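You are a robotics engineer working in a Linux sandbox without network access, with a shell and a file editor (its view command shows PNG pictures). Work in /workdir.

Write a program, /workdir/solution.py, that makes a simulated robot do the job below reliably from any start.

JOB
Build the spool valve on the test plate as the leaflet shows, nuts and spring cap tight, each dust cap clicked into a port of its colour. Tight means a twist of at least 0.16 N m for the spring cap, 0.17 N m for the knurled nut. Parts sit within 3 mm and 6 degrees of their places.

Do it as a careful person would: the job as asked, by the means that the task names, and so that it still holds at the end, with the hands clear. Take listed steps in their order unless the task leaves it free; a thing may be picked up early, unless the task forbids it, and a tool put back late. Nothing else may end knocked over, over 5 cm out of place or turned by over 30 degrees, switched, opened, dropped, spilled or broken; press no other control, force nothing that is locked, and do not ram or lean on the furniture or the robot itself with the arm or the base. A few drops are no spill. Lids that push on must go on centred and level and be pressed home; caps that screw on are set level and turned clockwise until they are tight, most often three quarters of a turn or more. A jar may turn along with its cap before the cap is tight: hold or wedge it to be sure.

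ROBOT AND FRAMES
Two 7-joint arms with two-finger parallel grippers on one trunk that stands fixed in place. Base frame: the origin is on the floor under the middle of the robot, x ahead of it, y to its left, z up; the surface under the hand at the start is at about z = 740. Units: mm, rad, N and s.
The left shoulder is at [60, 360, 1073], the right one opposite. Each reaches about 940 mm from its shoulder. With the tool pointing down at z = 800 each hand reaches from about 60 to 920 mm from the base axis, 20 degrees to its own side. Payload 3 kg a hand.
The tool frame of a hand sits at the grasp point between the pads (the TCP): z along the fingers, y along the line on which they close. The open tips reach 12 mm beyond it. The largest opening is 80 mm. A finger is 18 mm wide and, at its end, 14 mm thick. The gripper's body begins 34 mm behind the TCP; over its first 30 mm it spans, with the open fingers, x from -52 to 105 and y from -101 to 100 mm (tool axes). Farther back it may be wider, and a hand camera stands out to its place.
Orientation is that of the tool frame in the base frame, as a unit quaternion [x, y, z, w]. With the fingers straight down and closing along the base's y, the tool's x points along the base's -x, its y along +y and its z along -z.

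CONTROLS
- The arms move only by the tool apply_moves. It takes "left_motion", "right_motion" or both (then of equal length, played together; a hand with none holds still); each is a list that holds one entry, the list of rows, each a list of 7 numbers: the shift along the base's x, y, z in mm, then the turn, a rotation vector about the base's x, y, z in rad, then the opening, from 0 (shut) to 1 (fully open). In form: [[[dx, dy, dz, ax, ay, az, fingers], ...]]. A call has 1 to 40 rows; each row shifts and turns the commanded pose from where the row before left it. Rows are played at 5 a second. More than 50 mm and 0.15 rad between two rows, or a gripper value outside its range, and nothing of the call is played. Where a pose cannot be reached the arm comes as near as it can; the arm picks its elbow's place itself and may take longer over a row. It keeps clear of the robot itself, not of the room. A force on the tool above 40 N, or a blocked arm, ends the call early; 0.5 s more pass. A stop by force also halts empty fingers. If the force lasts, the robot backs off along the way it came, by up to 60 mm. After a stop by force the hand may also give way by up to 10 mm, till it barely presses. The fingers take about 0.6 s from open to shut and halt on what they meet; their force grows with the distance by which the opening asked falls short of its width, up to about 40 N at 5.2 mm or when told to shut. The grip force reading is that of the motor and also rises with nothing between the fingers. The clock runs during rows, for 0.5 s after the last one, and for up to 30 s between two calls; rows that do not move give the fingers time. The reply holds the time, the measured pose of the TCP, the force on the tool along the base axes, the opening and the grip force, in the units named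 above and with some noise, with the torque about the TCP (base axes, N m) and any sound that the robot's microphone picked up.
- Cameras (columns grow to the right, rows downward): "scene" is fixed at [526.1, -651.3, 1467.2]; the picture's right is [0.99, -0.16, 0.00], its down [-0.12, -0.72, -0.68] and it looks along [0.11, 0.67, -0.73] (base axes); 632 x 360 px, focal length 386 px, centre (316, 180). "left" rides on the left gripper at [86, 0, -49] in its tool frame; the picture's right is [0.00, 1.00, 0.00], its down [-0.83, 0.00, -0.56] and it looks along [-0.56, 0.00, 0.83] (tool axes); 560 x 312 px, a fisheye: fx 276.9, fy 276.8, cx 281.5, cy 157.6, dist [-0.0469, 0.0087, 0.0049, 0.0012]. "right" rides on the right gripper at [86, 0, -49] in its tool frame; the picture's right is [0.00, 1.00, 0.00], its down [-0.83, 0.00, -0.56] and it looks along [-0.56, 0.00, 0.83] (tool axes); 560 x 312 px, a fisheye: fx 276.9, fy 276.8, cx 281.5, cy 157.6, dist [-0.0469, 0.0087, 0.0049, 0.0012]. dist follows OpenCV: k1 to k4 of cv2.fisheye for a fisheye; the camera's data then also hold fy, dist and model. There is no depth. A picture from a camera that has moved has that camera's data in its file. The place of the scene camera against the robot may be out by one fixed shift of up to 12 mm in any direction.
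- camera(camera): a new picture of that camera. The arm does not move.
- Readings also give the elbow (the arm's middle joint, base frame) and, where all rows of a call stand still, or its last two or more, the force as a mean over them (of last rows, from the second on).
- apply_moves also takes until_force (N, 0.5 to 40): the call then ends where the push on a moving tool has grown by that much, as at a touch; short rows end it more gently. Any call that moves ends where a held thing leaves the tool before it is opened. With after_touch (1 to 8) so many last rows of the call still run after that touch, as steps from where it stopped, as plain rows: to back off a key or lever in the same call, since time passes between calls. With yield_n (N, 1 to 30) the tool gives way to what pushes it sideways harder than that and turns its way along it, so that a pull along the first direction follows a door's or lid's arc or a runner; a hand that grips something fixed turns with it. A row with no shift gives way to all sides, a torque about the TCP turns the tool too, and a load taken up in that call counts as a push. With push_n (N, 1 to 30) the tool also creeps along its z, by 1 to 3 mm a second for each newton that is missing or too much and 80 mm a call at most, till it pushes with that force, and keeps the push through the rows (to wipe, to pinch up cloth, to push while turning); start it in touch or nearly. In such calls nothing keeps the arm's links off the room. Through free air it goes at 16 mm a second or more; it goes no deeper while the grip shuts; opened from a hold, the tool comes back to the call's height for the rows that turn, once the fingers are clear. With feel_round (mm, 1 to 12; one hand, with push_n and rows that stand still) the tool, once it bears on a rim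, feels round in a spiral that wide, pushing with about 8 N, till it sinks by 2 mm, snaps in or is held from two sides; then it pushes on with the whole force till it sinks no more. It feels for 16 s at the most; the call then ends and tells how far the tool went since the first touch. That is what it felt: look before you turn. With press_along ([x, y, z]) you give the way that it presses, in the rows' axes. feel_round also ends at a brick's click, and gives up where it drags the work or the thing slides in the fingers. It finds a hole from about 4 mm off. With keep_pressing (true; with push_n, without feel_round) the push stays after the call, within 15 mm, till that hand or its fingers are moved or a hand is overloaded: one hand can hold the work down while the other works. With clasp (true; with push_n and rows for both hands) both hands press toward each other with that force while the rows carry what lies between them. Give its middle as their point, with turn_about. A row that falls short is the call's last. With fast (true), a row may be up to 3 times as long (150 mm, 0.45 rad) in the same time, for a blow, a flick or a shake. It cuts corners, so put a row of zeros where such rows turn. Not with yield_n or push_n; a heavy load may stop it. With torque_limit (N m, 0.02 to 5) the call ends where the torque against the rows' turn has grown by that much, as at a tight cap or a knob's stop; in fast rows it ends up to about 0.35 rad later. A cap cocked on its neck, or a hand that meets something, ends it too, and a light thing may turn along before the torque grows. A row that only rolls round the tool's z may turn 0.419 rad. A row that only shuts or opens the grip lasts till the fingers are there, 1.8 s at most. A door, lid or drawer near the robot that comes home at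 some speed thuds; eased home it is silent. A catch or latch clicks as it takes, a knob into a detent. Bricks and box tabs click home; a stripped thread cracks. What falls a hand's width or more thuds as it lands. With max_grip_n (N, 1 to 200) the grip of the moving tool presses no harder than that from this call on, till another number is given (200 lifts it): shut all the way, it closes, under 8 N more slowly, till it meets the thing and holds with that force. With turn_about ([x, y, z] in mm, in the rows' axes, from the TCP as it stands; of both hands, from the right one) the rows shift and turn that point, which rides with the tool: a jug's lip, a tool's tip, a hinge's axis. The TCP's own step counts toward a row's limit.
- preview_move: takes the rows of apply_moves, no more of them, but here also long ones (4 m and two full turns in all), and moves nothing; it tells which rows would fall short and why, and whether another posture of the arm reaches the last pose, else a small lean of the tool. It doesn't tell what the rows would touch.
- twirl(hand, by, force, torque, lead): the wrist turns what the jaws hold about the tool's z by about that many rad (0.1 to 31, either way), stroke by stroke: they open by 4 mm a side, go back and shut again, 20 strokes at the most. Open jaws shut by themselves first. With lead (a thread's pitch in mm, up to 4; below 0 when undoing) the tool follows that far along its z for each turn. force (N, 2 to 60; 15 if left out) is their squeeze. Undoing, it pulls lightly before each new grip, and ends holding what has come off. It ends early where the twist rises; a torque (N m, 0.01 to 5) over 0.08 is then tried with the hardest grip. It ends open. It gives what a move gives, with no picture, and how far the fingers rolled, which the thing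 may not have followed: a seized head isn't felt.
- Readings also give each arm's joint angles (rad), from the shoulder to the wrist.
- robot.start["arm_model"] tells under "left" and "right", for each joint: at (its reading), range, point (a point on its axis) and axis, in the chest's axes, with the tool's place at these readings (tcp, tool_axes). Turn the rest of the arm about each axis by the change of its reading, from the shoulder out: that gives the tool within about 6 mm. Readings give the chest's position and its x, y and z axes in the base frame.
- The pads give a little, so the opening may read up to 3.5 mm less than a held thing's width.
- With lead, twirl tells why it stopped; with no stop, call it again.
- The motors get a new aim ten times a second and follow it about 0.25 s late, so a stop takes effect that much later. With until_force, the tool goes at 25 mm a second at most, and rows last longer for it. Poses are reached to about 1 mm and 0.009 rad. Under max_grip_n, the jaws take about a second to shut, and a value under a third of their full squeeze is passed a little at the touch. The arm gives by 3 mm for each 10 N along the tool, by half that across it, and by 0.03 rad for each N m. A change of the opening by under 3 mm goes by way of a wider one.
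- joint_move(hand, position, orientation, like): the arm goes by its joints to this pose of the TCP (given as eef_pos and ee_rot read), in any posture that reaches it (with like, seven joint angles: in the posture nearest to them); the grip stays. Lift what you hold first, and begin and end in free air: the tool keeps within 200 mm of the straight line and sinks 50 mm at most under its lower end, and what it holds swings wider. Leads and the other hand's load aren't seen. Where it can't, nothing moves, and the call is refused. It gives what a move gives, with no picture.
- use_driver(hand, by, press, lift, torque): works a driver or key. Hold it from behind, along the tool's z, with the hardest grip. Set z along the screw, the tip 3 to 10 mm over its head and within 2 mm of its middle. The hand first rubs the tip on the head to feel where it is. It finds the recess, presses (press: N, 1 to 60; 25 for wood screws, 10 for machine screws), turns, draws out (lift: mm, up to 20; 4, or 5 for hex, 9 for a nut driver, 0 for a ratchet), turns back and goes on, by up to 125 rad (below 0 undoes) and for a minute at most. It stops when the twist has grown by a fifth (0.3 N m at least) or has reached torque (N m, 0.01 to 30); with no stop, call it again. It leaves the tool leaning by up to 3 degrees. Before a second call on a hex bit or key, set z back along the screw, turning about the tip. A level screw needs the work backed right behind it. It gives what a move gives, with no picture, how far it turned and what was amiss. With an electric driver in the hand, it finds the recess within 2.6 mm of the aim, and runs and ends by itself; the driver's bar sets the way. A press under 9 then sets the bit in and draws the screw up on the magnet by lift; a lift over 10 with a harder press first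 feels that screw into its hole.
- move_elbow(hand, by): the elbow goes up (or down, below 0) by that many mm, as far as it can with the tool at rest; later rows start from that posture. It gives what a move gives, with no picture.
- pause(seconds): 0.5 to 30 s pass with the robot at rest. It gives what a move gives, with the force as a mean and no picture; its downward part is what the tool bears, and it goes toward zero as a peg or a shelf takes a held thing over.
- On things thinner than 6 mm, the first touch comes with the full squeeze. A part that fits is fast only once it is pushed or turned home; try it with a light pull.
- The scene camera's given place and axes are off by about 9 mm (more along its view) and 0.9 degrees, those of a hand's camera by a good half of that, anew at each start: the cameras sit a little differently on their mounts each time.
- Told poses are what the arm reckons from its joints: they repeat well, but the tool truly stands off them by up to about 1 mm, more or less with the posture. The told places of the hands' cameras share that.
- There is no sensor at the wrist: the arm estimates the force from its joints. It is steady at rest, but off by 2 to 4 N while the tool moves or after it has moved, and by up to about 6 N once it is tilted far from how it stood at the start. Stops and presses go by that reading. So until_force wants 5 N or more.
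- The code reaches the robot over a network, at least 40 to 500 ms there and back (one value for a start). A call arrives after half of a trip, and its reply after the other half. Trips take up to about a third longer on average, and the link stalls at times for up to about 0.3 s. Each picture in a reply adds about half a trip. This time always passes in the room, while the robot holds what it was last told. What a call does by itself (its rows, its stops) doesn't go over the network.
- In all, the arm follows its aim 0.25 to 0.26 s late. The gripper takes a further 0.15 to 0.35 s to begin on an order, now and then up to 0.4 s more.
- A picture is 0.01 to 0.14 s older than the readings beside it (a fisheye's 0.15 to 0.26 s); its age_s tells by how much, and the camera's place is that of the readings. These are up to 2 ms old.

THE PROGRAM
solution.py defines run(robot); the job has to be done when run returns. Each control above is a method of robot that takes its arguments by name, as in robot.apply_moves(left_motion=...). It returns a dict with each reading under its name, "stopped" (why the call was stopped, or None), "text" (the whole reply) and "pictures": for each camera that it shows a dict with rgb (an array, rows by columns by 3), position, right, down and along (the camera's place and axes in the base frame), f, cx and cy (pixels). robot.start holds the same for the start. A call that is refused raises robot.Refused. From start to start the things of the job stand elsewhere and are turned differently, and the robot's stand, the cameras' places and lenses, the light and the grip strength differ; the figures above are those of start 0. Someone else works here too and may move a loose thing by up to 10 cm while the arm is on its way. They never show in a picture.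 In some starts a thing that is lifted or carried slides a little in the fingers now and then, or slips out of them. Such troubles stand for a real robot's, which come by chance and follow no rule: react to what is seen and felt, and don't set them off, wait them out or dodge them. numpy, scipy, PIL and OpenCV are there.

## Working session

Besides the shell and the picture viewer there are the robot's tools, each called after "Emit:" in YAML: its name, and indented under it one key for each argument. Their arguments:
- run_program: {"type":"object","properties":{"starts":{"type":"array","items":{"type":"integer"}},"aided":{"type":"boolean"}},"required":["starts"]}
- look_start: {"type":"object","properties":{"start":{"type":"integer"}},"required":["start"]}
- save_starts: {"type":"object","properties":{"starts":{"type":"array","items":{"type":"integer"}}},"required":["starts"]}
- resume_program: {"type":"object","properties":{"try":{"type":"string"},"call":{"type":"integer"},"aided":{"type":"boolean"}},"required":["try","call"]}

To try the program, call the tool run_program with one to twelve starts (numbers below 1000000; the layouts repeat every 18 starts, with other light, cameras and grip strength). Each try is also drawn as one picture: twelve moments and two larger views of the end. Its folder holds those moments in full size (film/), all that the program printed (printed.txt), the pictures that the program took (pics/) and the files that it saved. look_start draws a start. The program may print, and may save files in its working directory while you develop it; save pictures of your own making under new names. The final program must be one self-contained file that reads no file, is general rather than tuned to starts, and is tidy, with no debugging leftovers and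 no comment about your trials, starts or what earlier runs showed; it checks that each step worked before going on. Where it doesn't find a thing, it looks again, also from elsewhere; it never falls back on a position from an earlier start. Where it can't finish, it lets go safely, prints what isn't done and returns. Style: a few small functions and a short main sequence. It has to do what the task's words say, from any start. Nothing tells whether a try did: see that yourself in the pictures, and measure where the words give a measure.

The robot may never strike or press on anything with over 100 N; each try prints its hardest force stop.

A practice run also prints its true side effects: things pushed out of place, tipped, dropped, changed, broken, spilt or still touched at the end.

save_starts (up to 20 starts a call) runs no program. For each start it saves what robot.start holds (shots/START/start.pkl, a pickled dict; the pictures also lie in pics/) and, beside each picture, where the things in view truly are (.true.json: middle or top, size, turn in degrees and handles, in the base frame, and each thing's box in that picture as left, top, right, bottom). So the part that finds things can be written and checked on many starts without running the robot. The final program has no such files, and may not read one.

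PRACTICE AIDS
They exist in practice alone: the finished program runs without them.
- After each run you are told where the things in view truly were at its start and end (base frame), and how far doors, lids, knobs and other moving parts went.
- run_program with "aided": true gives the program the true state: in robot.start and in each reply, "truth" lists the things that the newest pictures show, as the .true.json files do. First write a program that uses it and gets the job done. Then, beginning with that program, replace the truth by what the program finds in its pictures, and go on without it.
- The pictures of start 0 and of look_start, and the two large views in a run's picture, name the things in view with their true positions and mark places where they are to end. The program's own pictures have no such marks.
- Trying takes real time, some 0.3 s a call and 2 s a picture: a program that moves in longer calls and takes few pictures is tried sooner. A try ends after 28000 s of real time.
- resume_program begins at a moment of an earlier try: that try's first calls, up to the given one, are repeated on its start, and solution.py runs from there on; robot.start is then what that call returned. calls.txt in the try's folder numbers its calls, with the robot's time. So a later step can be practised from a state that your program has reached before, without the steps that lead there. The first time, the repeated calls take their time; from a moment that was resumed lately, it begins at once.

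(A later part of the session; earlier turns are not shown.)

```bash
cd /workdir; cat src/e_plan.py src/f_handle.py
```

```text
# ---------------------------------------------------------------- planning

# Where each part ends on the plate; the heights of its foot as it meets what takes it, and as it comes to rest.
Step = namedtuple('Step', 'kind place meets lands')
STEPS = [Step('body', (0, 0, 0), 20, 0), Step('nut', (0, -STUD_Y, 10), 20, 17), Step('nut', (0, STUD_Y, 10), 20, 17),
         Step('sleeve', (0, 0, 0), 78, 2), Step('spool', (0, 0, 0), 88, 0), Step('seat', (0, 0, 93.5), 100, 93.5),
         Step('spring', (0, 0, 105), 112, 105), Step('cap', (0, 0, 68.5), 131, 74)]
STEPS += [Step(colour, (PORT_X, y, -9), 0, -8) for colour, y in PORTS]
COLOURED, THREADED = ('red', 'yellow', 'green'), ('nut', 'cap')
STROKE = 23

Move = namedtuple('Move', 'cost arm part grasp goal release', defaults=(None, None))


def placed(step, plate):
    return Thing(step.kind, plate.world(step.place), plate.rot)


def upright_grasps(part):
    """Ways to hold an upright part by its top, each as a cost and the poses that give that hold."""
    yaws = [np.arange(0, 360, 7.5)] if part.solids[0].round else part.yaw + np.array([[0], [90], [180], [270]])
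    asides = (0, 3, -3) if part.width < 21 else (0,)
    for group, pitch, aside in itertools.product(yaws, (0, 15, 25, 33, 44, -15, -28, -45, -54), asides):
        height = KINDS[part.kind].grip - 12 + 12 * np.cos(np.radians(pitch)) + 9 * abs(np.sin(np.radians(pitch)))
        yield (abs(pitch) / 30 + abs(aside) / 4 + 2 * bool(pitch and part.kind not in COLOURED),
               [Pose(part.pos + turned(yaw).apply([aside, 0, height]), yaw, pitch) for yaw in group])


def fallen_grasps(part, askew):
    """Ways to hold a part that is not upright: across its width, or else askew."""
    main, (x, y, z) = part.solids[0], part.axes[:, 2]
    across = np.degrees(np.arctan2(y, x)) if main.round else part.yaw
    yaws = across + np.arange(0, 360, 15 if askew else 180 if main.round else 90)[:, None]
    yaws = [np.arange(0, 360, 15)] if z < -0.995 and main.round else yaws
    line = part.world(main.mid + np.outer(np.arange(0.5 - main.half[2], main.half[2]), UP))
    near_ends = [UP * z for z in (14, part.height - 28, part.height - 14) if part.height > 60]
    anchors = part.world([main.mid] + near_ends)
    pitches = (0, 25, -25) if askew else (0, 25, -25, 37, -53)
    for group, pitch, anchor, side, depth in itertools.product(yaws, pitches, anchors, (0, 6.5, -6.5), (0, 4, 8, 11)):
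        poses = [Pose(anchor - turned(yaw, 180 - pitch).apply([side, 0, depth]), yaw, pitch) for yaw in group]
        on_pads = (np.abs(poses[0].rot.inv().apply(line - poses[0].pos) - [0, 0, 2]) < [8.5, 99, 9.5]).all(1).sum()
        if on_pads >= 4 and (askew or squarely(in_hand(poses[0], part))):
            yield abs(pitch) / 30 + 8 / on_pads + np.linalg.norm(poses[0].pos - anchors[0]) / 15, poses


def release_pose(held, goal, yaw):
    """The pose at this yaw in which the held thing is where the goal is."""
    (x, _, z), (goal_x, _, goal_z) = held.axes[:, 2], turned(-yaw).apply(goal.axes[:, 2])
    pose = Pose(goal.pos, yaw, wrap(180 + np.degrees(np.arctan2(x, z) - np.arctan2(goal_x, goal_z))))
    return pose.shifted(-pose.rot.apply(held.pos))


def best_pose(arm, poses, opening, things, inside=()):
    """The pose that is easiest for the arm and has most room, as (cost, pose). The things inside may be close."""
    best = np.inf, None
    for effort, pose in sorted(((arm.effort(pose), pose) for pose in poses), key=lambda pair: pair[0]):
        if effort >= best[0]:
            break
        gaps = arm.gaps(pose, opening, [*inside, *things])
        if gaps.min() > 1.2:
            cost = effort + np.sum(np.maximum(0, 8 / gaps[1 + len(inside):] - 0.3))
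            best = (cost, pose) if cost < best[0] else best
    return best


def holds(cell, part, things, askew=False):
    """The moves, so far without a goal, by which an arm can take the part; after failures, other ones get a turn."""
    moves = []
    for extra, poses in upright_grasps(part) if part.upright else fallen_grasps(part, askew):
        opening = opening_for(in_hand(poses[0], part))
        for arm in cell.arms:
            cost, grasp = best_pose(arm, poses, opening, without(things, part), [part])
            if grasp:
                moves.append(Move(cost + extra + RNG.uniform(0, cell.failures), arm, part, grasp))
    return sorted(moves, key=lambda move: move.cost)


def complete(moves, goal, things, yaws=np.arange(0, 360, 15)):
    """The best of these moves to bring the part to the goal, or None."""
    best = None
    for move in moves:
        if best and move.cost >= best.cost:
            break
        held = in_hand(move.grasp, move.part)
        x, y, z = np.cross(UP, goal.axes[:, 2]) if goal.solids[0].round else goal.axes @ held.axes[1]
        turns = np.degrees(np.arctan2(-x, y)) + np.array([0, 180]) if turns_matter(goal) else yaws
        if not squarely(held) or abs(z) > 0.1 or not any(release_pose(held, goal, t).possible for t in turns[:2]):
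            continue
        slack = UP * (4 if goal.upright else 7)
        poses = [pose.shifted(slack) for yaw in turns if (pose := release_pose(held, goal, yaw)).possible]
        cost, pose = best_pose(move.arm, poses, opening_for(held), without(things, move.part))
        if pose and not (best and best.cost <= move.cost + cost):
            best = move._replace(cost=move.cost + cost, goal=goal, release=pose.shifted(-slack))
    return best


def plan_step(cell, step, parts, things):
    """The best move that brings one of these parts straight to the step's place, or None."""
    moves = [move for part in parts if part.kind == step.kind and part.upright for move in holds(cell, part, things)
             if move.grasp.pitch == 0 or step.kind not in THREADED]
    moves.sort(key=lambda move: move.cost)
    if step.kind == 'nut':
        return complete(moves, placed(step, cell.plate), things, nut_pose(step, cell.plate).yaw + np.array([0, 10, 20]))
    return complete(moves, placed(step, cell.plate), things)


def nut_pose(step, plate):
    """The middle of the hand's strokes on a nut: the hand stands out from the body."""
    return Pose(plate.world(step.place) + UP * KINDS['nut'].grip, plate.yaw + np.sign(step.place[1]) * 90, 0)


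def in_the_way(cell, step, part):
    """Whether a loose part lies on the plate, or where the hand swings during this step."""
    middle = nut_pose(step, cell.plate)
    swing = [middle._replace(yaw=middle.yaw + turn) for turn in range(-STROKE, STROKE + 1, 7) if step.kind == 'nut']
    return (ground(part.skin(), [cell.plate]).max() > TABLE + 20
            or any(cell.arms[0].gaps(pose, 36, [part])[1] < 7 for pose in swing))


def free_spots(plate, things, room):
    """Places on the table with room all round, those before the plate first."""
    grid = itertools.product(range(-330, 30, 30), range(-420, 421, 30))
    spots = plate.world([[x, y, -25] for x, y in grid if np.hypot(x, y) > 195])
    spots = spots[(spots[:, 0] > 390) & (np.abs(spots[:, 1]) < 400)]
    gaps = np.min([thing.distance(spots + UP * 10) for thing in things], axis=0)
    costs = np.linalg.norm(spots - plate.world([-200, 0, 0]), axis=1) + 5 * np.maximum(0, room + 60 - gaps)
    return [spots[k] for k in np.argsort(costs) if gaps[k] > room]


def plan_aside(cell, moves, step):
    """A move to a free place: upright and ready for the step, or else handy to be stood up, or else as it is."""
    part = moves[0].part
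    things = without(cell.things, part)
    later = things + [placed(s, cell.plate) for s in STEPS[:STEPS.index(step)]]
    spots = free_spots(cell.plate, things, 35 + part.extent * (1 if part.kind == 'body' else 0.3))
    standing = [complete(moves, Thing(part.kind, spot, cell.plate.rot), things) for spot in spots[:25]]
    for _, move in sorted((move.cost + rank / 8, move) for rank, move in enumerate(standing) if move):
        if plan_step(cell, step, [move.goal], later):
            return move
    for spot, yaw in itertools.product([] if part.upright else spots[:12], (135, -135, 180)):
        rot = turned(yaw, 90)
        goal = Thing(part.kind, spot + UP * part.width / 2 - rot.apply(UP * part.height / 2), rot)
        move = complete(moves, goal, things)
        if move and complete(holds(cell, goal, things), Thing(part.kind, spot, turned(yaw)), things):
            return move
    for move, spot in itertools.product([] if part.upright else moves, spots[:12]):
        shift = spot - [*part.middle[:2], part.skin()[:, 2].min()]
        if best_pose(move.arm, [move.grasp.shifted(shift + UP * 4)], 80, things)[1]:
            return move._replace(goal=Thing(part.kind, part.pos + shift, part.rot), release=move.grasp.shifted(shift))
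    return None


def plan_room(cell, part, step):
    """A move that puts the part, or a neighbour that is in the way, where it is easier to take; or None."""
    things = cell.things
    neighbours = sorted(without(cell.loose, part), key=lambda other: other.distance(part.middle))
    for other in [part] + neighbours[:4]:
        things = without(things, other)
        if holds(cell, part, things) or holds(cell, part, things, askew=True):
            moves = holds(cell, other, cell.things) or holds(cell, other, cell.things, askew=True)
            return plan_aside(cell, moves, step if other is part else last_step(other.kind)) if moves else None
    return None


def plan_shove(cell, part):
    """A move that pushes a lying part along its length, with shut fingers, till it can be taken; or None."""
    others = without(cell.things, part)
    for length, way in itertools.product((40, 80, 120, 160), part.axes[:, 2] * [[1, 1, 0], [-1, -1, 0]]):
        path = [Thing(part.kind, part.pos + way * far, part.rot) for far in range(0, length + 1, 20)]
        free = all(thing.distance(each.skin()).min() > -2.5 for thing in others for each in path)
        if np.linalg.norm(way) < 0.8 or not free or not holds(cell, path[-1], others):
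            continue
        behind, heading = part.middle - way * (part.height / 2 + 19) + 7 * UP, np.degrees(np.arctan2(way[1], way[0]))
        for pitch, arm, turn in itertools.product((0, 25, -25, -45), cell.arms, (90, -90)):
            poses = [Pose(behind + way * far, heading + turn, pitch) for far in np.linspace(0, length + 5, 12)]
            if all(best_pose(arm, [pose], 0, others)[1] for pose in poses):
                return Move(0, arm, part, poses[0], path[-1], poses[-1])
    return None


def last_step(kind):
    return [step for step in STEPS if step.kind == kind][-1]


def awkward_part(cell, steps):
    """The first part that will be in the way, or cannot go straight to its place in its turn; and its step."""
    parts, built = list(cell.loose), []
    for step in steps:
        move = plan_step(cell, step, parts, cell.fixed + built + parts)
        for part in parts:
            if not (move and part is move.part) and in_the_way(cell, step, part):
                return part, step if part.kind == step.kind else last_step(part.kind)
        if move:
            parts.remove(move.part)
        elif any(part.kind == step.kind for part in parts):
            return next(part for part in parts if part.kind == step.kind), step
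        built.append(placed(step, cell.plate))
    return None


# ---------------------------------------------------------------- taking and setting down

def follow(grasp, before, after):
    """The grasp, moved along with the part."""
    turn = wrap(after.yaw - before.yaw)
    return Pose(after.middle + turned(turn).apply(grasp.pos - before.middle), grasp.yaw + turn, grasp.pitch)


def pick(cell, move):
    """Look at the part from close by and take hold of it."""
    arm, part, others = move.arm, move.part, without(cell.things, move.part)
    cell.use(arm)
    arm.grip(opening_for(in_hand(move.grasp, part)))
    arm.travel(move.grasp.shifted(UP * 80))
    views = [arm.look()]
    expected = Thing(part.kind, part.pos + UP * (arm.plate.pos[2] - 25 - TABLE), part.rot)
    seen = sighting(expected, views, others, [2, 2, 0])
    if not seen:
        views = views_of(cell, part.middle, arm)
        seen = sighting(expected, views, others, [2, 2, 0])
        arm.travel(move.grasp.shifted(UP * 80))
    if not seen:
        cell.loose.remove(part)
        raise Trouble(f'the {part.kind} is not where it was')
    cell.compare('above', seen)  #dev
    over = follow(move.grasp, part, seen).shifted(UP * 40)
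    arm.move(over)
    arm.settle(over)
    if arm.descend(40, 7, step=4):
        cell.loose.remove(part)
        arm.rise(80)
        raise Trouble(f'the fingers met something at the {part.kind}')
    views.append(arm.look())
    seen, _ = fit(seen, views, motions([0.7, 0.7, 0.5], [0, 0, 2 * turns_matter(seen)]), others)
    cell.compare('close', seen)  #dev
    arm.settle(follow(move.grasp, part, seen))
    arm.grip(0)
    cell.loose.remove(part)
    arm.held = in_hand(arm, seen)
    trace('shut', arm.held.pos, arm.read('grip_width'), arm.read('finger_force'))  #dev
    if not arm.holding():
        raise Trouble(f'the fingers did not shut on the {part.kind}')


def slid_down(arm, part, view):
    """The held part where the picture has it if it slid straight down at most, and how well its edges suit."""
    axes, things = arm.rot.as_matrix(), arm.cell.things
    shifts = np.array([axes[:, 1] * y / 2 - UP * drop / 2 for y in range(-3, 4) for drop in range(25)])
    slide = shifts[np.argmax(edge_score(part, [view], things, 1)(shifts) + 0.015 * shifts[:, 2])] * UP
    part = Thing(part.kind, part.pos + slide * (slide[2] < -1.2), part.rot)
    return fit(part, [view], motions([0, 0.5, 0], [0, 0, 0.3 * (part.kind == 'body')], axes), things)


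def slid_anyhow(arm, part, view):
    """The same, if it may have slid any way along the pads and swung between them."""
    axes, things, lever = arm.rot.as_matrix(), arm.cell.things, part.middle - arm.pos
    swings = range(-12, 13, 3) if part.height > 60 else [0]
    grid = np.array(list(itertools.product(range(-14, 15), range(-22, 3), swings)))
    turns = Rot.from_rotvec(np.outer(np.radians(grid[:, 2]), axes[:, 1]))
    shifts = grid[:, :2] @ [np.cross(axes[:, 1], UP), UP] + turns.apply(lever) - lever
    k = np.argmax(edge_score(part, [view], things, 1.2)(shifts, turns.as_matrix()) - 0.002 * np.abs(grid).sum(1))
    part = Thing(part.kind, part.middle + shifts[k] + turns[k].apply(part.pos - part.middle), turns[k] * part.rot)
    return fit(part, [view], motions([0.7, 0.5, 0.7], [0, 1, 0], axes), things)


def check_hold(arm, view):
    """See how the part lies in the fingers now; gives whether it can be put in like that."""
    part = from_hand(arm, arm.held)
    (near, edges), (far, better) = slid_down(arm, part, view), slid_anyhow(arm, part, view)
    astray = better > edges + 0.12 and np.linalg.norm(far.middle - part.middle) > 5.5
    arm.held = in_hand(arm, far if astray else near)
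    arm.cell.compare('hold', far if astray else near, 'astray', astray, 'near', near.middle - part.middle, edges, 'far', far.middle - part.middle, better)  #dev
    return not astray


def hover(arm, goal, yaw, height):
    """Bring the held part exactly over the goal."""
    for _ in range(4):
        now = from_hand(arm, arm.held)
        miss = goal.pos + UP * height - now.pos
        turn = 0 if goal.solids[0].round else wrap(2 * (goal.yaw - now.yaw)) / 2
        if np.linalg.norm(miss * [1, 1, 0.3]) < 0.4 and abs(turn) < 0.2:
            break
        pose = release_pose(arm.held, goal, arm.pose.yaw + turn if turn else yaw)
        arm.move(pose.shifted(UP * height), step=20)


def let_go(arm):
    arm.grip(opening_for(arm.held))
    arm.cell.call('pause', seconds=0.5)
    arm.held = None


def put_aside(cell, move):
    """Carry the held part to a free place on the table and set it down."""
    arm, goal = move.arm, move.goal
    arm.carry(move.release.shifted(UP * 9))
    arm.settle(move.release.shifted(UP * 9))
    if not arm.holding():
        raise Trouble(f'the {goal.kind} has slipped')
    arm.descend(min(12, arm.gaps(arm.pose, 0, [])[0] - 2), 6, step=1.2)
    let_go(arm)
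    cell.loose.append(goal)
    arm.rise(60)
    if not move.part.upright:
        examine(cell, goal)


def shove(cell, move):
    """Push the part along, and see where it has got to."""
    arm = move.arm
    cell.use(arm)
    arm.grip(0)
    arm.travel(move.grasp.shifted(UP * 40))
    arm.settle(move.grasp.shifted(UP * 40))
    if not arm.descend(40, 7, step=4):
        arm.play(arm.rows([move.release], step=5), until_force=12)
    cell.loose[cell.loose.index(move.part)] = move.goal
    arm.rise(60)
    examine(cell, move.goal)


def aim_at(cell, arm, step, view):
    """Where the step's place is as this picture shows it."""
    on_plate = step.kind == 'body' or any(step.place[:2])
    mark = arm.plate if on_plate else placed(STEPS[0], arm.plate)
    others = [t for t in cell.things if t.kind != mark.kind] + [from_hand(arm, arm.held)]
    seen, _ = fit(mark, [view], motions([0.8, 0.8, 0], [0, 0, 0.3 * on_plate]), others)
    trace('mark', mark.kind, seen.pos - mark.pos, seen.yaw - mark.yaw, _)  #dev
    return placed(step, seen)


def lower_into(arm, step, goal):
    """Lower the held part till it rests in its place; where it bears too early, feel for the way in."""
    def too_high():
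        return from_hand(arm, arm.held).pos[2] - goal.pos[2] - (step.lands - step.place[2])

    play, enclosed = min(3, (step.meets - step.lands) / 2), False
    for force in (8, 8, 15, 15, 15):
        arm.descend(too_high() + 4, force)
        trace('foot', too_high())  #dev
        if not arm.holding():
            raise Trouble(f'the {step.kind} has slipped')
        if too_high() < play + 4 * enclosed:
            return
        enclosed = bool(arm.play([[0] * 7] * 3, push_n=8, feel_round=3, press_along=[0, 0, -1]))
    raise Trouble(f'the {step.kind} does not go in')


def insert(cell, move, step):
    """Carry the held part to its place on the plate and put it in; gives that place."""
    arm, clear = move.arm, step.meets - step.place[2] + 6
    past_body = cell.plate.rot.apply([0, 0.55 * step.place[1], 0]) * (step.kind == 'nut')
    cell.clicked = False
    arm.carry(move.release.shifted(UP * (clear + 8) + past_body))
    view = arm.look()
    if not (arm.holding() and check_hold(arm, view)):
        raise Trouble(f'the {step.kind} has slipped')
    goal = aim_at(cell, arm, step, view)
    hover(arm, goal, move.release.yaw, clear)
    lower_into(arm, step, goal)
    return goal


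# ---------------------------------------------------------------- making fast

NUT_TURNS, NUT_GRIP = 7.2, 30


def bears_twist(arm, angle, twist):
    """Whether the part between the open fingers stands up to that twist, within a turn of the hand by that angle."""
    opening = arm.opening
    arm.play([[0] * 5 + [-0.03, opening / 80]] * 3)
    arm.grip(0, NUT_GRIP)
    stopped = arm.play([[0] * 5 + [-0.03, 0]] * int(angle / 0.03 - 3), torque_limit=twist)
    arm.grip(opening, NUT_GRIP)
    return 'torque' in (stopped or '')


def six_strokes(arm, angle, width):
    """Turn the part between the open fingers by that angle, six times over; gives by how many turns for certain."""
    opening = arm.opening
    forth, back = [[0] * 5 + [-angle / 2, 0]] * 2, [[0] * 5 + [angle / 2, opening / 80]] * 2
    arm.grip(0, NUT_GRIP)
    there = abs(arm.read('grip_width') - width) < 3
    done = there and not arm.play(([[0] * 7] + forth + [[0] * 6 + [opening / 80]] + back) * 6)
    arm.grip(opening, NUT_GRIP)
    if not there:
        raise Trouble('the nut has come off its stud')
    return done * 3 * angle / np.pi


def screw_nut(arm, step, goal):
    """Run the nut down its stud in short strokes, as the body leaves no room for more. Once it is home, the
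    strokes tighten it till the pads slip."""
    middle = nut_pose(step, arm.plate)._replace(pos=goal.pos + UP * KINDS['nut'].grip)
    first, last = np.clip([STROKE, -STROKE], -172 - arm.roll(middle), 172 - arm.roll(middle))
    angle, width, turns = np.radians(first - last), arm.held.width, 0
    arm.play([[0] * 5 + [np.radians(wrap(middle.yaw + last - arm.pose.yaw)) / 6, 0]] * 6)
    let_go(arm)
    if QUICK: return  #dev
    for _ in range(30):
        arm.settle(middle._replace(yaw=middle.yaw + first))
        turns += six_strokes(arm, angle, width)
        if turns > NUT_TURNS and bears_twist(arm, angle, 0.18):
            return
    raise Trouble('the nut does not get tight')


def screw_cap(arm):
    for _ in range(6):
        text = arm.cell.call('twirl', hand=arm.name, by=12, force=15, lead=1.5, torque=0.3)['text']
        arm.opening, arm.held = float(arm.read('grip_width')), None
        if 'torque asked' in text:
            return
    raise Trouble('the spring cap does not get tight')


def press_home(arm):
    """Push the dust cap down till it has clicked."""
    for force in (20, 30):
        arm.descend(15, force, step=1)
        if arm.cell.clicked:
            return let_go(arm)
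    raise Trouble(f'the {arm.held.kind} dust cap does not click in')


def make_fast(arm, step, goal):
    if step.kind == 'nut':
        screw_nut(arm, step, goal)
    elif step.kind == 'cap':
        screw_cap(arm)
    elif step.kind in COLOURED:
        press_home(arm)
    else:
        let_go(arm)
    arm.rise(70)


def in_place(cell, step, views, height):
    """The step's part, if the pictures show it at its place with its foot no higher than that; else None."""
    plate = views[0].arm.plate
    seen = sighting(Thing(step.kind, plate.world([*step.place[:2], height]), plate.rot), views, cell.things, [1, 1, 2])
    if QUICK and step.kind == 'nut': height = 17  #dev
    if seen:
        x, y, z = plate.local(seen.pos) - step.place
        if np.hypot(x, y) < 3 and -5 < z < height - step.place[2] + 3.5:
            return seen
    return None


def confirm(cell, arm, step):
    """See the part at its place, from where the hand is or else from all round."""
    part, height = placed(step, cell.plate), step.place[2]
    if not in_place(cell, step, [arm.look()], height) and not in_place(cell, step, views_of(cell, part.middle), height):
        raise Trouble(f'the {step.kind} does not sit in its place')
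```

```bash
cd /workdir; cat src/g_job.py
```

```text
# ---------------------------------------------------------------- the job

def empty_hands(cell, step):
    """Set down on the table what a hand still holds; what is fast stays where it is."""
    for arm in cell.arms:
        if arm.held and not arm.lift():
            let_go(arm)
        elif arm.held:
            check_hold(arm, arm.look())
            move = plan_aside(cell, [Move(0, arm, from_hand(arm, arm.held), arm.pose)], step)
            if not move:
                raise Trouble(f'there is no room for the {arm.held.kind}')
            put_aside(cell, move)


def make_room(cell, steps):
    """Move the parts that could not go straight to their places when their turn comes."""
    for _ in range(10):
        awkward = awkward_part(cell, steps)
        if not awkward:
            return
        if move := plan_room(cell, *awkward):
            trace('ASIDE', describe(move))  #dev
            pick(cell, move)
            put_aside(cell, move)
        elif move := plan_shove(cell, awkward[0]):
            trace('ASIDE', describe(move), 'SHOVE')  #dev
            shove(cell, move)
        else:
            cell.loose.remove(awkward[0])
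            raise Trouble(f'there is no way to take the {awkward[0].kind}')
        take_stock(cell)


def assemble(cell, step):
    """Put one part in, make it fast and see that it sits in its place."""
    move = step.kind not in cell.missing and plan_step(cell, step, cell.loose, cell.things)
    if not move:
        raise Trouble(f'the {step.kind} is not to be had')
    trace('STEP', describe(move))  #dev
    pick(cell, move)
    make_fast(move.arm, step, insert(cell, move, step))
    confirm(cell, move.arm, step)


def finish_in_place(cell, step):
    """After a mishap the part may already be in its place: if so, make it fast there. Gives whether it was."""
    goal = placed(step, cell.plate)
    there = [part for part in cell.loose if part.kind == step.kind and goal.distance(part.middle) < 6]
    cell.loose = [part for part in cell.loose if part not in there]
    part = step.kind in cell.missing and in_place(cell, step, views_of(cell, goal.middle), step.lands)
    if not part:
        cell.loose += there
        return False
    trace('INPLACE', part.kind, part.pos)  #dev
    if step.kind in THREADED + COLOURED:
        move = plan_step(cell, step, [part], cell.things)
        if not move:
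            raise Trouble(f'there is no way to take the {step.kind}')
        cell.loose.append(part)
        pick(cell, move._replace(grasp=move.release.shifted(part.pos - goal.pos)))
        make_fast(move.arm, step, placed(step, move.arm.plate))
        confirm(cell, move.arm, step)
    return True


def persist(cell, steps):
    """Do the first of these steps; after a mishap, take stock and try again."""
    for failures in range(10):
        cell.failures = failures
        try:
            if failures or steps == STEPS:
                empty_hands(cell, steps[0])
                take_stock(cell)
                if finish_in_place(cell, steps[0]):
                    return
                make_room(cell, steps)
            return assemble(cell, steps[0])
        except Trouble as trouble:
            print(f'Mishap: {trouble}.')
            trace('TROUBLE', trouble)  #dev
            for arm in cell.arms: arm.look()  #dev
    raise Trouble(f'the {steps[0].kind} could not be put in')


def run(robot):
    cell, steps = Cell(robot), list(STEPS)
    try:
        survey(cell)
        while steps:
            persist(cell, steps)
            cell.fixed.append(placed(steps.pop(0), cell.plate))
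            cell.compare('placed', cell.fixed[-1])  #dev
        print('The valve is built.')
    except Trouble as trouble:
        print(f'Stopped, as {trouble}. Not done: {", ".join(step.kind for step in steps)}.')
        with contextlib.suppress(Trouble):
            empty_hands(cell, steps[0])
    with contextlib.suppress(Trouble):
        cell.use(None)
```

```bash
cd /workdir; cat dev/f.sh; cat dev/x5.py; grep -n "TROUBLE\|STEP\|ASIDE\|INPLACE\|examined\|found" runs/034_start124/log.txt | cut -c1-220 | tail -80
```

```text
#!/bin/bash
awk -F's/' -v a=$2 -v b=$3 '$1>=a && $1<=b' /workdir/runs/$1/log.txt | grep -v joint_move | grep -v "found \(red\|green\|yellow\)" | cut -c1-${4:-230}
_pick = pick; XR = np.random.default_rng(5)
def pick(cell, move):
    _pick(cell, move); arm = move.arm
    if cell.failures == 0 and move.part.upright and XR.random() < 0.6:
        held = arm.held; a = XR.uniform(-1.4, 1.4); r = XR.uniform(4, 12 if held.height < 60 else 16)
        d = np.cross(arm.rot.as_matrix()[:, 1], UP) * np.clip(r * np.sin(a), -9, 9) + UP * min(r * np.cos(a), 7 if held.height < 30 else 16)
        arm.grip(opening_for(held)); arm.settle(arm.pose.shifted(d)); arm.grip(0)
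        trace('OFFSET', held.kind, round(np.clip(r * np.sin(a), -9, 9), 1), round(d[2], 1), arm.read('grip_width'))
18:103s/85/4 #82 [19] found leaflet [879.35 -33.67 741.  ] yaw -1.6 tilt 36.0  1.02 False False
19:103s/87/6 #82 [19] found holder [ 610.38 -303.89  740.  ] yaw -0.0 tilt 0.0 err [-0.62  1.11  0.  ] tilt 0 yaw -90.0 0.96 True False
20:103s/117/17 #82 [19] found body [652.33 368.81 740.  ] yaw -64.4 tilt 0.0 err [ 0.33  0.81 -0.25] tilt 0 yaw 26.0 0.92 True False
21:103s/130/22 #82 [19] found sleeve [561.93 202.75 740.  ] yaw -45.5 tilt 0.0 err [-0.07  1.75 -0.25] tilt 0 yaw 142.0 0.93 True False
22:103s/136/23 #82 [19] found red [ 676.   -187.94  740.  ] yaw -19.7 tilt 0.0 err [0.   1.06 0.  ] tilt 0 yaw -67.0 1.09 True False
23:103s/142/25 #82 [19] found green [ 617.3  -459.02  740.  ] yaw 23.7 tilt 0.0 err [-0.7   0.98  0.  ] tilt 0 yaw 103.0 1.10 True False
24:103s/149/28 #82 [19] found yellow [ 833.61 -269.98  740.  ] yaw 90.2 tilt 0.0 err [-0.39  1.02  0.  ] tilt 0 yaw -79.0 1.06 True False
25:103s/156/30 #82 [19] found yellow [ 833.95 -198.93  740.  ] yaw 1.0 tilt 0.0 err [-0.05  1.07  0.  ] tilt 0 yaw 36.0 1.03 True False
26:103s/175/36 #82 [19] found cap [ 454.97 -349.35  740.  ] yaw 69.6 tilt 0.0 err [-0.03  0.65 -1.  ] tilt 0 yaw -20.0 0.78 True False
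27:103s/197/43 #82 [19] found spool [722.35 244.81 740.  ] yaw 3.0 tilt 0.0 err [ 0.35  0.81 -0.5 ] tilt 0 yaw -109.0 0.84 True False
28:103s/204/46 #82 [19] found nut [577.37 -29.97 740.  ] yaw 171.6 tilt 0.0 err [0.37 1.03 0.  ] tilt 0 yaw 5.0 0.95 True False
29:103s/213/48 #82 [19] found nut [ 553.3  -203.83  740.  ] yaw -3.5 tilt 0.0 err [0.3  1.17 0.  ] tilt 0 yaw -99.0 0.85 True False
30:103s/222/52 #82 [19] found seat [694.78 190.41 740.  ] yaw -178.8 tilt 0.0 err [-0.22  0.41 -0.75] tilt 0 yaw -87.0 1.02 True False
31:103s/228/53 #82 [19] found spring [540.39  84.67 740.  ] yaw -150.1 tilt 0.0 err [ 0.39  0.67 -0.15] tilt 0 yaw -63.0 0.71 True False
32:103s/267/68 #82 STEP body [652.33 368.81 740.  ] up True left y26 p0 > y-90 p0 at [700.99 -29.26 765.02] cost 0.6
46:178s/321/73 #111 STEP nut [577.37 -29.97 740.  ] up True left y0 p0 > y-80 p0 at [701.   -87.26 775.02] cost 2.9
60:417s/528/76 #208 STEP nut [ 553.3  -203.83  740.  ] up True right y0 p0 > y100 p0 at [700.98  28.74 775.02] cost 1.4
79:671s/755/79 #311 STEP sleeve [561.93 202.75 740.  ] up True left y-60 p0 > y-75 p0 at [700.99 -29.26 765.02] cost 3.0
97:726s/809/81 #351 STEP spool [722.35 244.81 740.  ] up True left y-52 p0 > y-75 p0 at [700.99 -29.26 765.02] cost 1.6
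122:853s/997/83 #386 TROUBLE the spool does not go in
127:877s/1035/97 #404 STEP spool [490.99 -29.31 740.02] up True right y82 p0 > y75 p0 at [700.99 -29.26 765.02] cost 1.8
136:921s/1071/99 #429 TROUBLE the spool has slipped
141:942s/1104/111 #444 STEP spool [490.99 -29.31 740.02] up True right y82 p0 > y75 p0 at [700.99 -29.26 765.02] cost 2.4
155:992s/1159/113 #474 STEP seat [694.78 190.41 740.  ] up True left y-60 p0 > y-75 p0 at [700.99 -29.26 858.52] cost 1.3
173:1049s/1230/117 #515 STEP spring [540.39  84.67 740.  ] up True left y-75 p0 > y-75 p0 at [700.99 -29.26 870.02] cost 0.9
186:1090s/1276/119 #549 STEP cap [ 454.97 -349.35  740.  ] up True right y45 p0 > y75 p0 at [700.99 -29.26 833.52] cost 0.5
202:1228s/1433/123 #575 STEP red [ 676.   -187.94  740.  ] up True right y75 p0 > y90 p0 at [630.97  45.72 756.02] cost 1.4
217:1272s/1477/128 #602 STEP yellow [ 833.61 -269.98  740.  ] up True right y38 p15 > y30 p15 at [630.98  -4.28 756.02] cost 2.5
232:1327s/1528/133 #640 STEP yellow [ 833.95 -198.93  740.  ] up True right y22 p15 > y60 p15 at [630.99 -54.28 756.02] cost 1.9
246:1372s/1572/138 #675 STEP green [ 617.3  -459.02  740.  ] up True right y52 p0 > y75 p0 at [ 631.01 -104.28  756.02] cost 0.9
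263:1437s/1635/141 #709 TROUBLE the green dust cap does not click in
268:1460s/1666/147 #727 STEP green [490.99 -29.31 740.02] up True right y82 p0 > y75 p0 at [ 631.01 -104.28  756.02] cost 1.1
276:1500s/1697/148 #751 TROUBLE the green is not where it was
280:1543s/1745/149 #789 [97] found green [486.58 -49.05 749.7 ] yaw -101.0 tilt 90.0 err [-0.52  0.16 -0.3 ] tilt 90 yaw 166.0 1.04 False True
284:1566s/1768/151 #803 [100] examined green [486.7  -48.91 749.7 ] yaw -103.7 tilt 90.0 err [-0.91  0.41 -0.3 ] tilt 90 yaw 166.0 score 1.00 next [(np.float64(0.84), np.float64(0.0), 76), (np.float64(0.82), np.float64(-
285:1566s/1771/154 #803 ASIDE green [486.7  -48.91 749.7 ] up False left y-104 p-53 > y-105 p37 at [490.98   0.69 740.02] cost 4.4
288:1586s/1783/154 #808 TROUBLE the left arm did not get to [481. -72. 836.]: None
289:1588s/1790/157 #812 ASIDE green [486.7  -48.91 749.7 ] up False left y-104 p-53 > y-105 p37 at [490.98   0.69 740.02] cost 5.0
291:1593s/1793/157 #814 TROUBLE the left arm did not get to [481. -72. 836.]: None
292:1595s/1800/160 #818 ASIDE green [486.7  -48.91 749.7 ] up False left y-104 p-53 > y-105 p37 at [460.99 -29.32 740.02] cost 3.7
294:1600s/1803/160 #820 TROUBLE the left arm did not get to [483. -63. 837.]: None
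295:1602s/1811/163 #824 ASIDE green [486.7  -48.91 749.7 ] up False left y-104 p-53 > y-105 p37 at [490.98   0.69 740.02] cost 4.9
297:1608s/1813/163 #826 TROUBLE the left arm did not get to [482. -66. 840.]: None
298:1610s/1820/166 #830 ASIDE green [486.7  -48.91 749.7 ] up False left y-104 p-53 > y-105 p37 at [490.98   0.69 740.02] cost 5.7
300:1614s/1822/166 #832 TROUBLE the left arm did not get to [481. -72. 836.]: None
301:1616s/1829/169 #836 ASIDE green [486.7  -48.91 749.7 ] up False left y-104 p-53 > y-105 p37 at [490.98   0.69 740.02] cost 5.4
303:1621s/1832/169 #838 TROUBLE the left arm did not get to [482. -69. 842.]: None
304:1624s/1840/171 #842 ASIDE green [486.7  -48.91 749.7 ] up False left y-104 p-53 > y-105 p37 at [490.98   0.69 740.02] cost 6.5
306:1628s/1843/172 #844 TROUBLE the left arm did not get to [482. -69. 842.]: None
307:1630s/1849/174 #848 ASIDE green [486.7  -48.91 749.7 ] up False left y-104 p-53 > y-105 p37 at [460.99 -29.32 740.02] cost 4.5
309:1635s/1851/174 #850 TROUBLE the left arm did not get to [483. -63. 837.]: None
```

```bash
cd /workdir; sed -n 246,312p runs/034_start124/log.txt | cut -c1-260; echo; grep -n "#80[3-9]\|#81[0-9]" runs/034_start124/joints.txt | cut -c1-260 | head -30; head -3 runs/034_start124/joints.txt; cat dev/fk.py | head -60
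```

```text
1372s/1572/138 #675 STEP green [ 617.3  -459.02  740.  ] up True right y52 p0 > y75 p0 at [ 631.01 -104.28  756.02] cost 0.9
1378s/1575/138 #678   > joint_move {'hand': 'right', 'position': [617.2994911055287, -459.01743622120705, 990.0], 'orientation': [-0.4422886902190013, 0.8968727415326883, 2.708237143878876e-17, 5.4917616608025907e-17], 'like': [-0.1758386885895811, 0.078871331
1381s/1581/138 #681    sighting green [-0.08 -0.27  0.  ] edges 0.65 colour 0.90
1381s/1581/138 #681 [76] above green [ 617.22 -459.29  739.9 ] yaw 23.7 tilt 0.0 err [-0.78  0.71 -0.1 ] tilt 0 yaw 103.0
1388s/1586/138 #688 [77] close green [ 617.4  -459.23  739.83] yaw 23.7 tilt 0.0 err [-0.6   0.77 -0.17] tilt 0 yaw 103.0
1392s/1590/138 #693 shut [-0.15 -0.26 24.57] 18.8 35.0
1396s/1592/138 #696 OFFSET green 5.30 7.00 18.2
1397s/1593/138 #697   >  {'until_force': 15} r [ 620.  -455.   780.4] F [0.2, -1.8, 0.8] T 0.06 w 18.50 []
1407s/1604/141 #700 [78] hold green [ 631.31 -104.5   768.23] yaw 45.8 tilt 0.4 err [ 1.25  5.54 -4.77] tilt 0 yaw 126.0 astray False near [ -0.41   0.11 -11.51] 0.47 far [ -4.21 -12.69  -2.72] 0.48
1407s/1604/141 #700 mark plate [-0.28 -0.47  0.  ] 0.03 0.54
1412s/1609/141 #705   >  {'until_force': 8} r [ 630.8 -104.8  796.4] F [1.2, -0.8, -0.3] T 0.04 w 18.50 ['stopped in row 9 (right hand): FORCE']
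1412s/1609/141 #705 foot 3.42
1430s/1627/141 #706   >  {'push_n': 8, 'feel_round': 3, 'press_along': [0, 0, -1]} r [ 630.8 -107.8  794.6] F [2.5, 3.0, 7.8] T 0.09 w 18.50 ['the right tool went since the first touch: [-0.3, -3.2, -1.8]']
1431s/1629/141 #707   >  {'until_force': 8} r [ 630.8 -109.2  794.8] F [1.6, 1.0, 3.2] T -0.01 w 18.50 ['stopped in row 3 (right hand): FORCE']
1431s/1629/141 #707 foot 1.82
1434s/1632/141 #708   >  {'until_force': 20} r [ 631.2 -109.3  794.6] F [1.0, -0.6, 3.9] T 0.10 w 18.50 ['stopped in row 12 (right hand): FORCE']
1437s/1635/141 #709   >  {'until_force': 30} r [ 632.1 -107.7  792.8] F [-4.1, -1.2, 28.3] T 0.04 w 18.50 []
1437s/1635/141 #709 TROUBLE the green dust cap does not click in
1441s/1641/141 #714   >  {'until_force': 15} r [ 631.8 -108.   793. ] F [1.2, 0.6, 10.2] T 0.05 w 18.50 []
1442s/1643/141 #716 [81] hold green [ 632.27 -107.8   757.03] yaw 45.6 tilt 0.6 err [ 2.19  6.13 -7.97] tilt 5 yaw 131.0 astray False near [ 0.56 -0.15  0.  ] 0.31 far [1.29 1.77 1.89] 0.38
1445s/1648/143 #717   >  {'until_force': 15} r [ 630.3 -110.   796.2] F [-0.1, 0.1, 0.3] T -0.03 w 18.50 []
1456s/1660/144 #723   >  {'until_force': 6} r [490.  -29.8 773.3] F [1.5, -0.1, 1.3] T 0.04 w 18.50 []
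1460s/1666/147 #727 STEP green [490.99 -29.31 740.02] up True right y82 p0 > y75 p0 at [ 631.01 -104.28  756.02] cost 1.1
1467s/1670/147 #730   > joint_move {'hand': 'right', 'position': [490.98844787846446, -29.308679871129577, 990.0], 'orientation': [-0.6593458151000688, 0.7518398074789774, 4.0373287099675095e-17, 4.6036910685034595e-17], 'like': [0.6544725508750515, 0.00981286
1470s/1674/147 #733    sighting green [-3.   -0.19  0.  ] edges 0.07 colour 0.01
1475s/1677/147 #735   > joint_move {'hand': 'right', 'position': [487.2190598550849, -27.747233769209107, 990.0], 'orientation': [0.19510303230162188, 0.9807827520846358, -1.1946615200606194e-17, 6.005562289996907e-17], 'like': [0.6610012738963503, 0.003665999
1482s/1684/147 #740   > joint_move {'hand': 'right', 'position': [490.1052710125619, -33.29194469078876, 990.0], 'orientation': [-0.6259133653656184, 0.7798925945645887, 3.832613997192762e-17, 4.77546484806124e-17], 'like': [0.6496169856786942, 0.0003610644211
1490s/1690/147 #745   > joint_move {'hand': 'right', 'position': [495.06456000848715, -29.486752618852826, 990.0], 'orientation': [-0.9997617442900687, 0.02182784126017488, 6.121775100274036e-17, 1.3365697965784848e-18], 'like': [0.6496725371240232, 0.01930303
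1493s/1693/147 #748    sighting green [-2.28 -7.95  0.  ] edges 0.15 colour 0.01
1498s/1696/148 #750   > joint_move {'hand': 'right', 'position': [490.98844787846446, -29.308679871129577, 990.0], 'orientation': [-0.6593458151000688, 0.7518398074789774, 4.0373287099675095e-17, 4.6036910685034595e-17], 'like': [0.6544725508750515, 0.00981286
1500s/1697/148 #751 TROUBLE the green is not where it was
1506s/1704/148 #757   > joint_move {'hand': 'right', 'position': [400.0, -390.0, 1060.0], 'orientation': [0.0, 1.0, 0.0, 6.123233995736766e-17], 'like': [-0.08800737352774077, -0.6020576869166053, 0.0, 2.709433427390974, 0.0, 1.0, -0.0880073735277407]} r [ 399
1538s/1740/148 #786   > joint_move {'hand': 'left', 'position': [400.0, 390.0, 1060.0], 'orientation': [0.0, 1.0, 0.0, 6.123233995736766e-17], 'like': [-0.08800737352774077, -0.6020576869166053, 0.0, 2.709433427390974, 0.0, 1.0, -0.0880073735277407]} l [ 400.2
1542s/1742/148 #788   > joint_move {'hand': 'right', 'position': [400.0, -390.0, 1060.0], 'orientation': [0.0, 1.0, 0.0, 6.123233995736766e-17], 'like': [-0.08800737352774077, -0.6020576869166053, 0.0, 2.709433427390974, 0.0, 1.0, -0.0880073735277407]} r [ 399
1543s/1745/149 #789 [97] found green [486.58 -49.05 749.7 ] yaw -101.0 tilt 90.0 err [-0.52  0.16 -0.3 ] tilt 90 yaw 166.0 1.04 False True
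1547s/1747/149 #790   > joint_move {'hand': 'right', 'position': [480.7756599775517, -58.13701982681194, 990.0], 'orientation': [0.21418482875976788, 0.9767931506358697, -1.3115038248328684e-17, 5.981133026776381e-17], 'like': [0.6223062926888767, -0.067107190
1555s/1755/149 #795   > joint_move {'hand': 'right', 'position': [483.4435472900183, -63.79002003355255, 990.0], 'orientation': [-0.6105916110116749, 0.7919456323272245, 3.738795310058367e-17, 4.8492684186413104e-17], 'like': [0.6104081043085025, -0.0704128299
1562s/1762/150 #800   > joint_move {'hand': 'right', 'position': [488.5473919513655, -60.18103073982129, 990.0], 'orientation': [-0.9991462730334634, 0.04131252937475357, 6.118006425752191e-17, 2.5296628431736482e-18], 'like': [0.6104687592112424, -0.051470881
1566s/1768/151 #803 [100] examined green [486.7  -48.91 749.7 ] yaw -103.7 tilt 90.0 err [-0.91  0.41 -0.3 ] tilt 90 yaw 166.0 score 1.00 next [(np.float64(0.84), np.float64(0.0), 76), (np.float64(0.82), np.float64(-1.0), 105)]
1566s/1771/154 #803 ASIDE green [486.7  -48.91 749.7 ] up False left y-104 p-53 > y-105 p37 at [490.98   0.69 740.02] cost 4.4
1576s/1777/154 #805   > joint_move {'hand': 'right', 'position': [400.0, -390.0, 1060.0], 'orientation': [0.0, 1.0, 0.0, 6.123233995736766e-17], 'like': [-0.08800737352774077, -0.6020576869166053, 0.0, 2.709433427390974, 0.0, 1.0, -0.0880073735277407]} r [ 399
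1586s/1783/154 #808   >  {} l [ 480.7  -72.  1046. ] F [-0.7, 0.6, 0.8] T -0.10 w 28.30 ['left hand out of reach, approached as far as the arm can: row 28 (row 28: the arm would meet the other arm; short by 31.0 mm and 0.0 rad)']
1586s/1783/154 #808 TROUBLE the left arm did not get to [481. -72. 836.]: None
1588s/1790/157 #812 ASIDE green [486.7  -48.91 749.7 ] up False left y-104 p-53 > y-105 p37 at [490.98   0.69 740.02] cost 5.0
1593s/1793/157 #814   >  {} l [ 480.6  -72.  1045.9] F [-1.2, 1.2, 1.1] T -0.16 w 28.30 ['left hand out of reach, approached as far as the arm can: row 3 (row 3: the arm would meet the other arm; short by 42.0 mm and 0.0 rad)']
1593s/1793/157 #814 TROUBLE the left arm did not get to [481. -72. 836.]: None
1595s/1800/160 #818 ASIDE green [486.7  -48.91 749.7 ] up False left y-104 p-53 > y-105 p37 at [460.99 -29.32 740.02] cost 3.7
1600s/1803/160 #820   >  {} l [ 483.6  -63.1 1035.4] F [0.9, 0.9, 1.9] T 0.07 w 28.30 ['left hand out of reach, approached as far as the arm can: row 3 (row 3: the arm would meet the other arm; short by 31.0 mm and 0.0 rad)']
1600s/1803/160 #820 TROUBLE the left arm did not get to [483. -63. 837.]: None
1602s/1811/163 #824 ASIDE green [486.7  -48.91 749.7 ] up False left y-104 p-53 > y-105 p37 at [490.98   0.69 740.02] cost 4.9
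1608s/1813/163 #826   >  {} l [ 483.   -64.  1035.8] F [0.7, 1.4, 2.9] T 0.10 w 28.30 ['left hand out of reach, approached as far as the arm can: row 3 (row 3: the arm would meet the other arm; short by 39.0 mm and 0.0 rad)']
1608s/1813/163 #826 TROUBLE the left arm did not get to [482. -66. 840.]: None
1610s/1820/166 #830 ASIDE green [486.7  -48.91 749.7 ] up False left y-104 p-53 > y-105 p37 at [490.98   0.69 740.02] cost 5.7
1614s/1822/166 #832   >  {} l [ 483.1  -64.  1035.8] F [0.6, 0.9, 3.2] T 0.09 w 28.30 ['left hand out of reach, approached as far as the arm can: row 2 (row 2: the arm would meet the other arm; short by 9.0 mm and 0.0 rad)']
1614s/1822/166 #832 TROUBLE the left arm did not get to [481. -72. 836.]: None
1616s/1829/169 #836 ASIDE green [486.7  -48.91 749.7 ] up False left y-104 p-53 > y-105 p37 at [490.98   0.69 740.02] cost 5.4
1621s/1832/169 #838   >  {} l [ 483.1  -64.  1035.8] F [0.4, 0.3, 2.6] T 0.11 w 28.30 ['left hand out of reach, approached as far as the arm can: row 2 (row 2: the arm would meet the other arm; short by 5.0 mm and 0.0 rad)']
1621s/1832/169 #838 TROUBLE the left arm did not get to [482. -69. 842.]: None
1624s/1840/171 #842 ASIDE green [486.7  -48.91 749.7 ] up False left y-104 p-53 > y-105 p37 at [490.98   0.69 740.02] cost 6.5
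1628s/1843/172 #844   >  {} l [ 483.1  -64.  1035.8] F [0.5, 0.2, 3.2] T 0.14 w 28.30 ['left hand out of reach, approached as far as the arm can: row 2 (row 2: the arm would meet the other arm; short by 5.0 mm and 0.0 rad)']
1628s/1843/172 #844 TROUBLE the left arm did not get to [482. -69. 842.]: None
1630s/1849/174 #848 ASIDE green [486.7  -48.91 749.7 ] up False left y-104 p-53 > y-105 p37 at [460.99 -29.32 740.02] cost 4.5
1635s/1851/174 #850   >  {} l [ 483.5  -63.1 1035.5] F [-0.6, -1.1, 2.1] T 0.06 w 28.30 ['left hand out of reach, approached as far as the arm can: row 3 (row 3: the arm would meet the other arm; short by 40.0 mm and 0.0 rad)']
1635s/1851/174 #850 TROUBLE the left arm did not get to [483. -63. 837.]: None
1640s/1857/174 #855   > joint_move {'hand': 'left', 'position': [400.0, 390.0, 1060.0], 'orientation': [0.0, 1.0, 0.0, 6.123233995736766e-17], 'like': [-0.08800737352774077, -0.6020576869166053, 0.0, 2.709433427390974, 0.0, 1.0, -0.0880073735277407]} l [ 400.1
1642s/1858/174 #856 end 299 MB

1 apply_moves l [ 590.  271. 1019.] y-0 p-0 el [ 150.  345. 1387.] q [ 0.11  0.03  0.06  2.17 -0.    0.94  0.17] r [ 661. -207. 1056.] y-0 p-0 el [ 208. -327. 1362.] q [ 0.17  0.23  0.09  1.81 -0.02  1.1   0.26]
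2 apply_moves l [ 590.  271. 1019.] y-0 p-0 el [ 150.  345. 1387.] q [ 0.11  0.03  0.06  2.17 -0.    0.94  0.17] r [ 661. -207. 1056.] y-0 p-0 el [ 208. -327. 1362.] q [ 0.17  0.23  0.09  1.81 -0.02  1.1   0.26]
3 apply_moves l [450. 340. 990.] y-0 p-10 el [  55.  361. 1400.] q [ 0.05 -0.27 -0.    2.56  0.01  1.02  0.04] r [ 450. -110.  990.] y0 p-10 el [ 110. -324. 1394.] q [ 0.31 -0.07  0.23  2.34  0.12  1.02  0.47]
import pickle,numpy as np
from scipy.spatial.transform import Rotation as Rot
M=pickle.load(open('/workdir/shots/0/start.pkl','rb'))['arm_model']
def fk(h,q):
    m=M[h]; P=np.array(m['point']+[m['tcp']],float); A=np.array(m['axis'],float)
    for i in range(7):
        R=Rot.from_rotvec(A[i]*(q[i]-m['at'][i])); P[i+1:]=R.apply(P[i+1:]-P[i])+P[i]; A[i+1:]=R.apply(A[i+1:]) if i<6 else A[i+1:]
    return P+[0,0,1073],A
if __name__=='__main__':
    np.set_printoptions(precision=2,suppress=True)
    P,A=fk('right',[-0.67,1.41,1.05,2.23,-2.13,0.45,0.54]); print(P,A)
    c=np.array([356,-233,808]); d=c-P[4]; print(np.linalg.norm(d), d@A[4], d@A[5], d@np.cross(A[4],A[5]))
```

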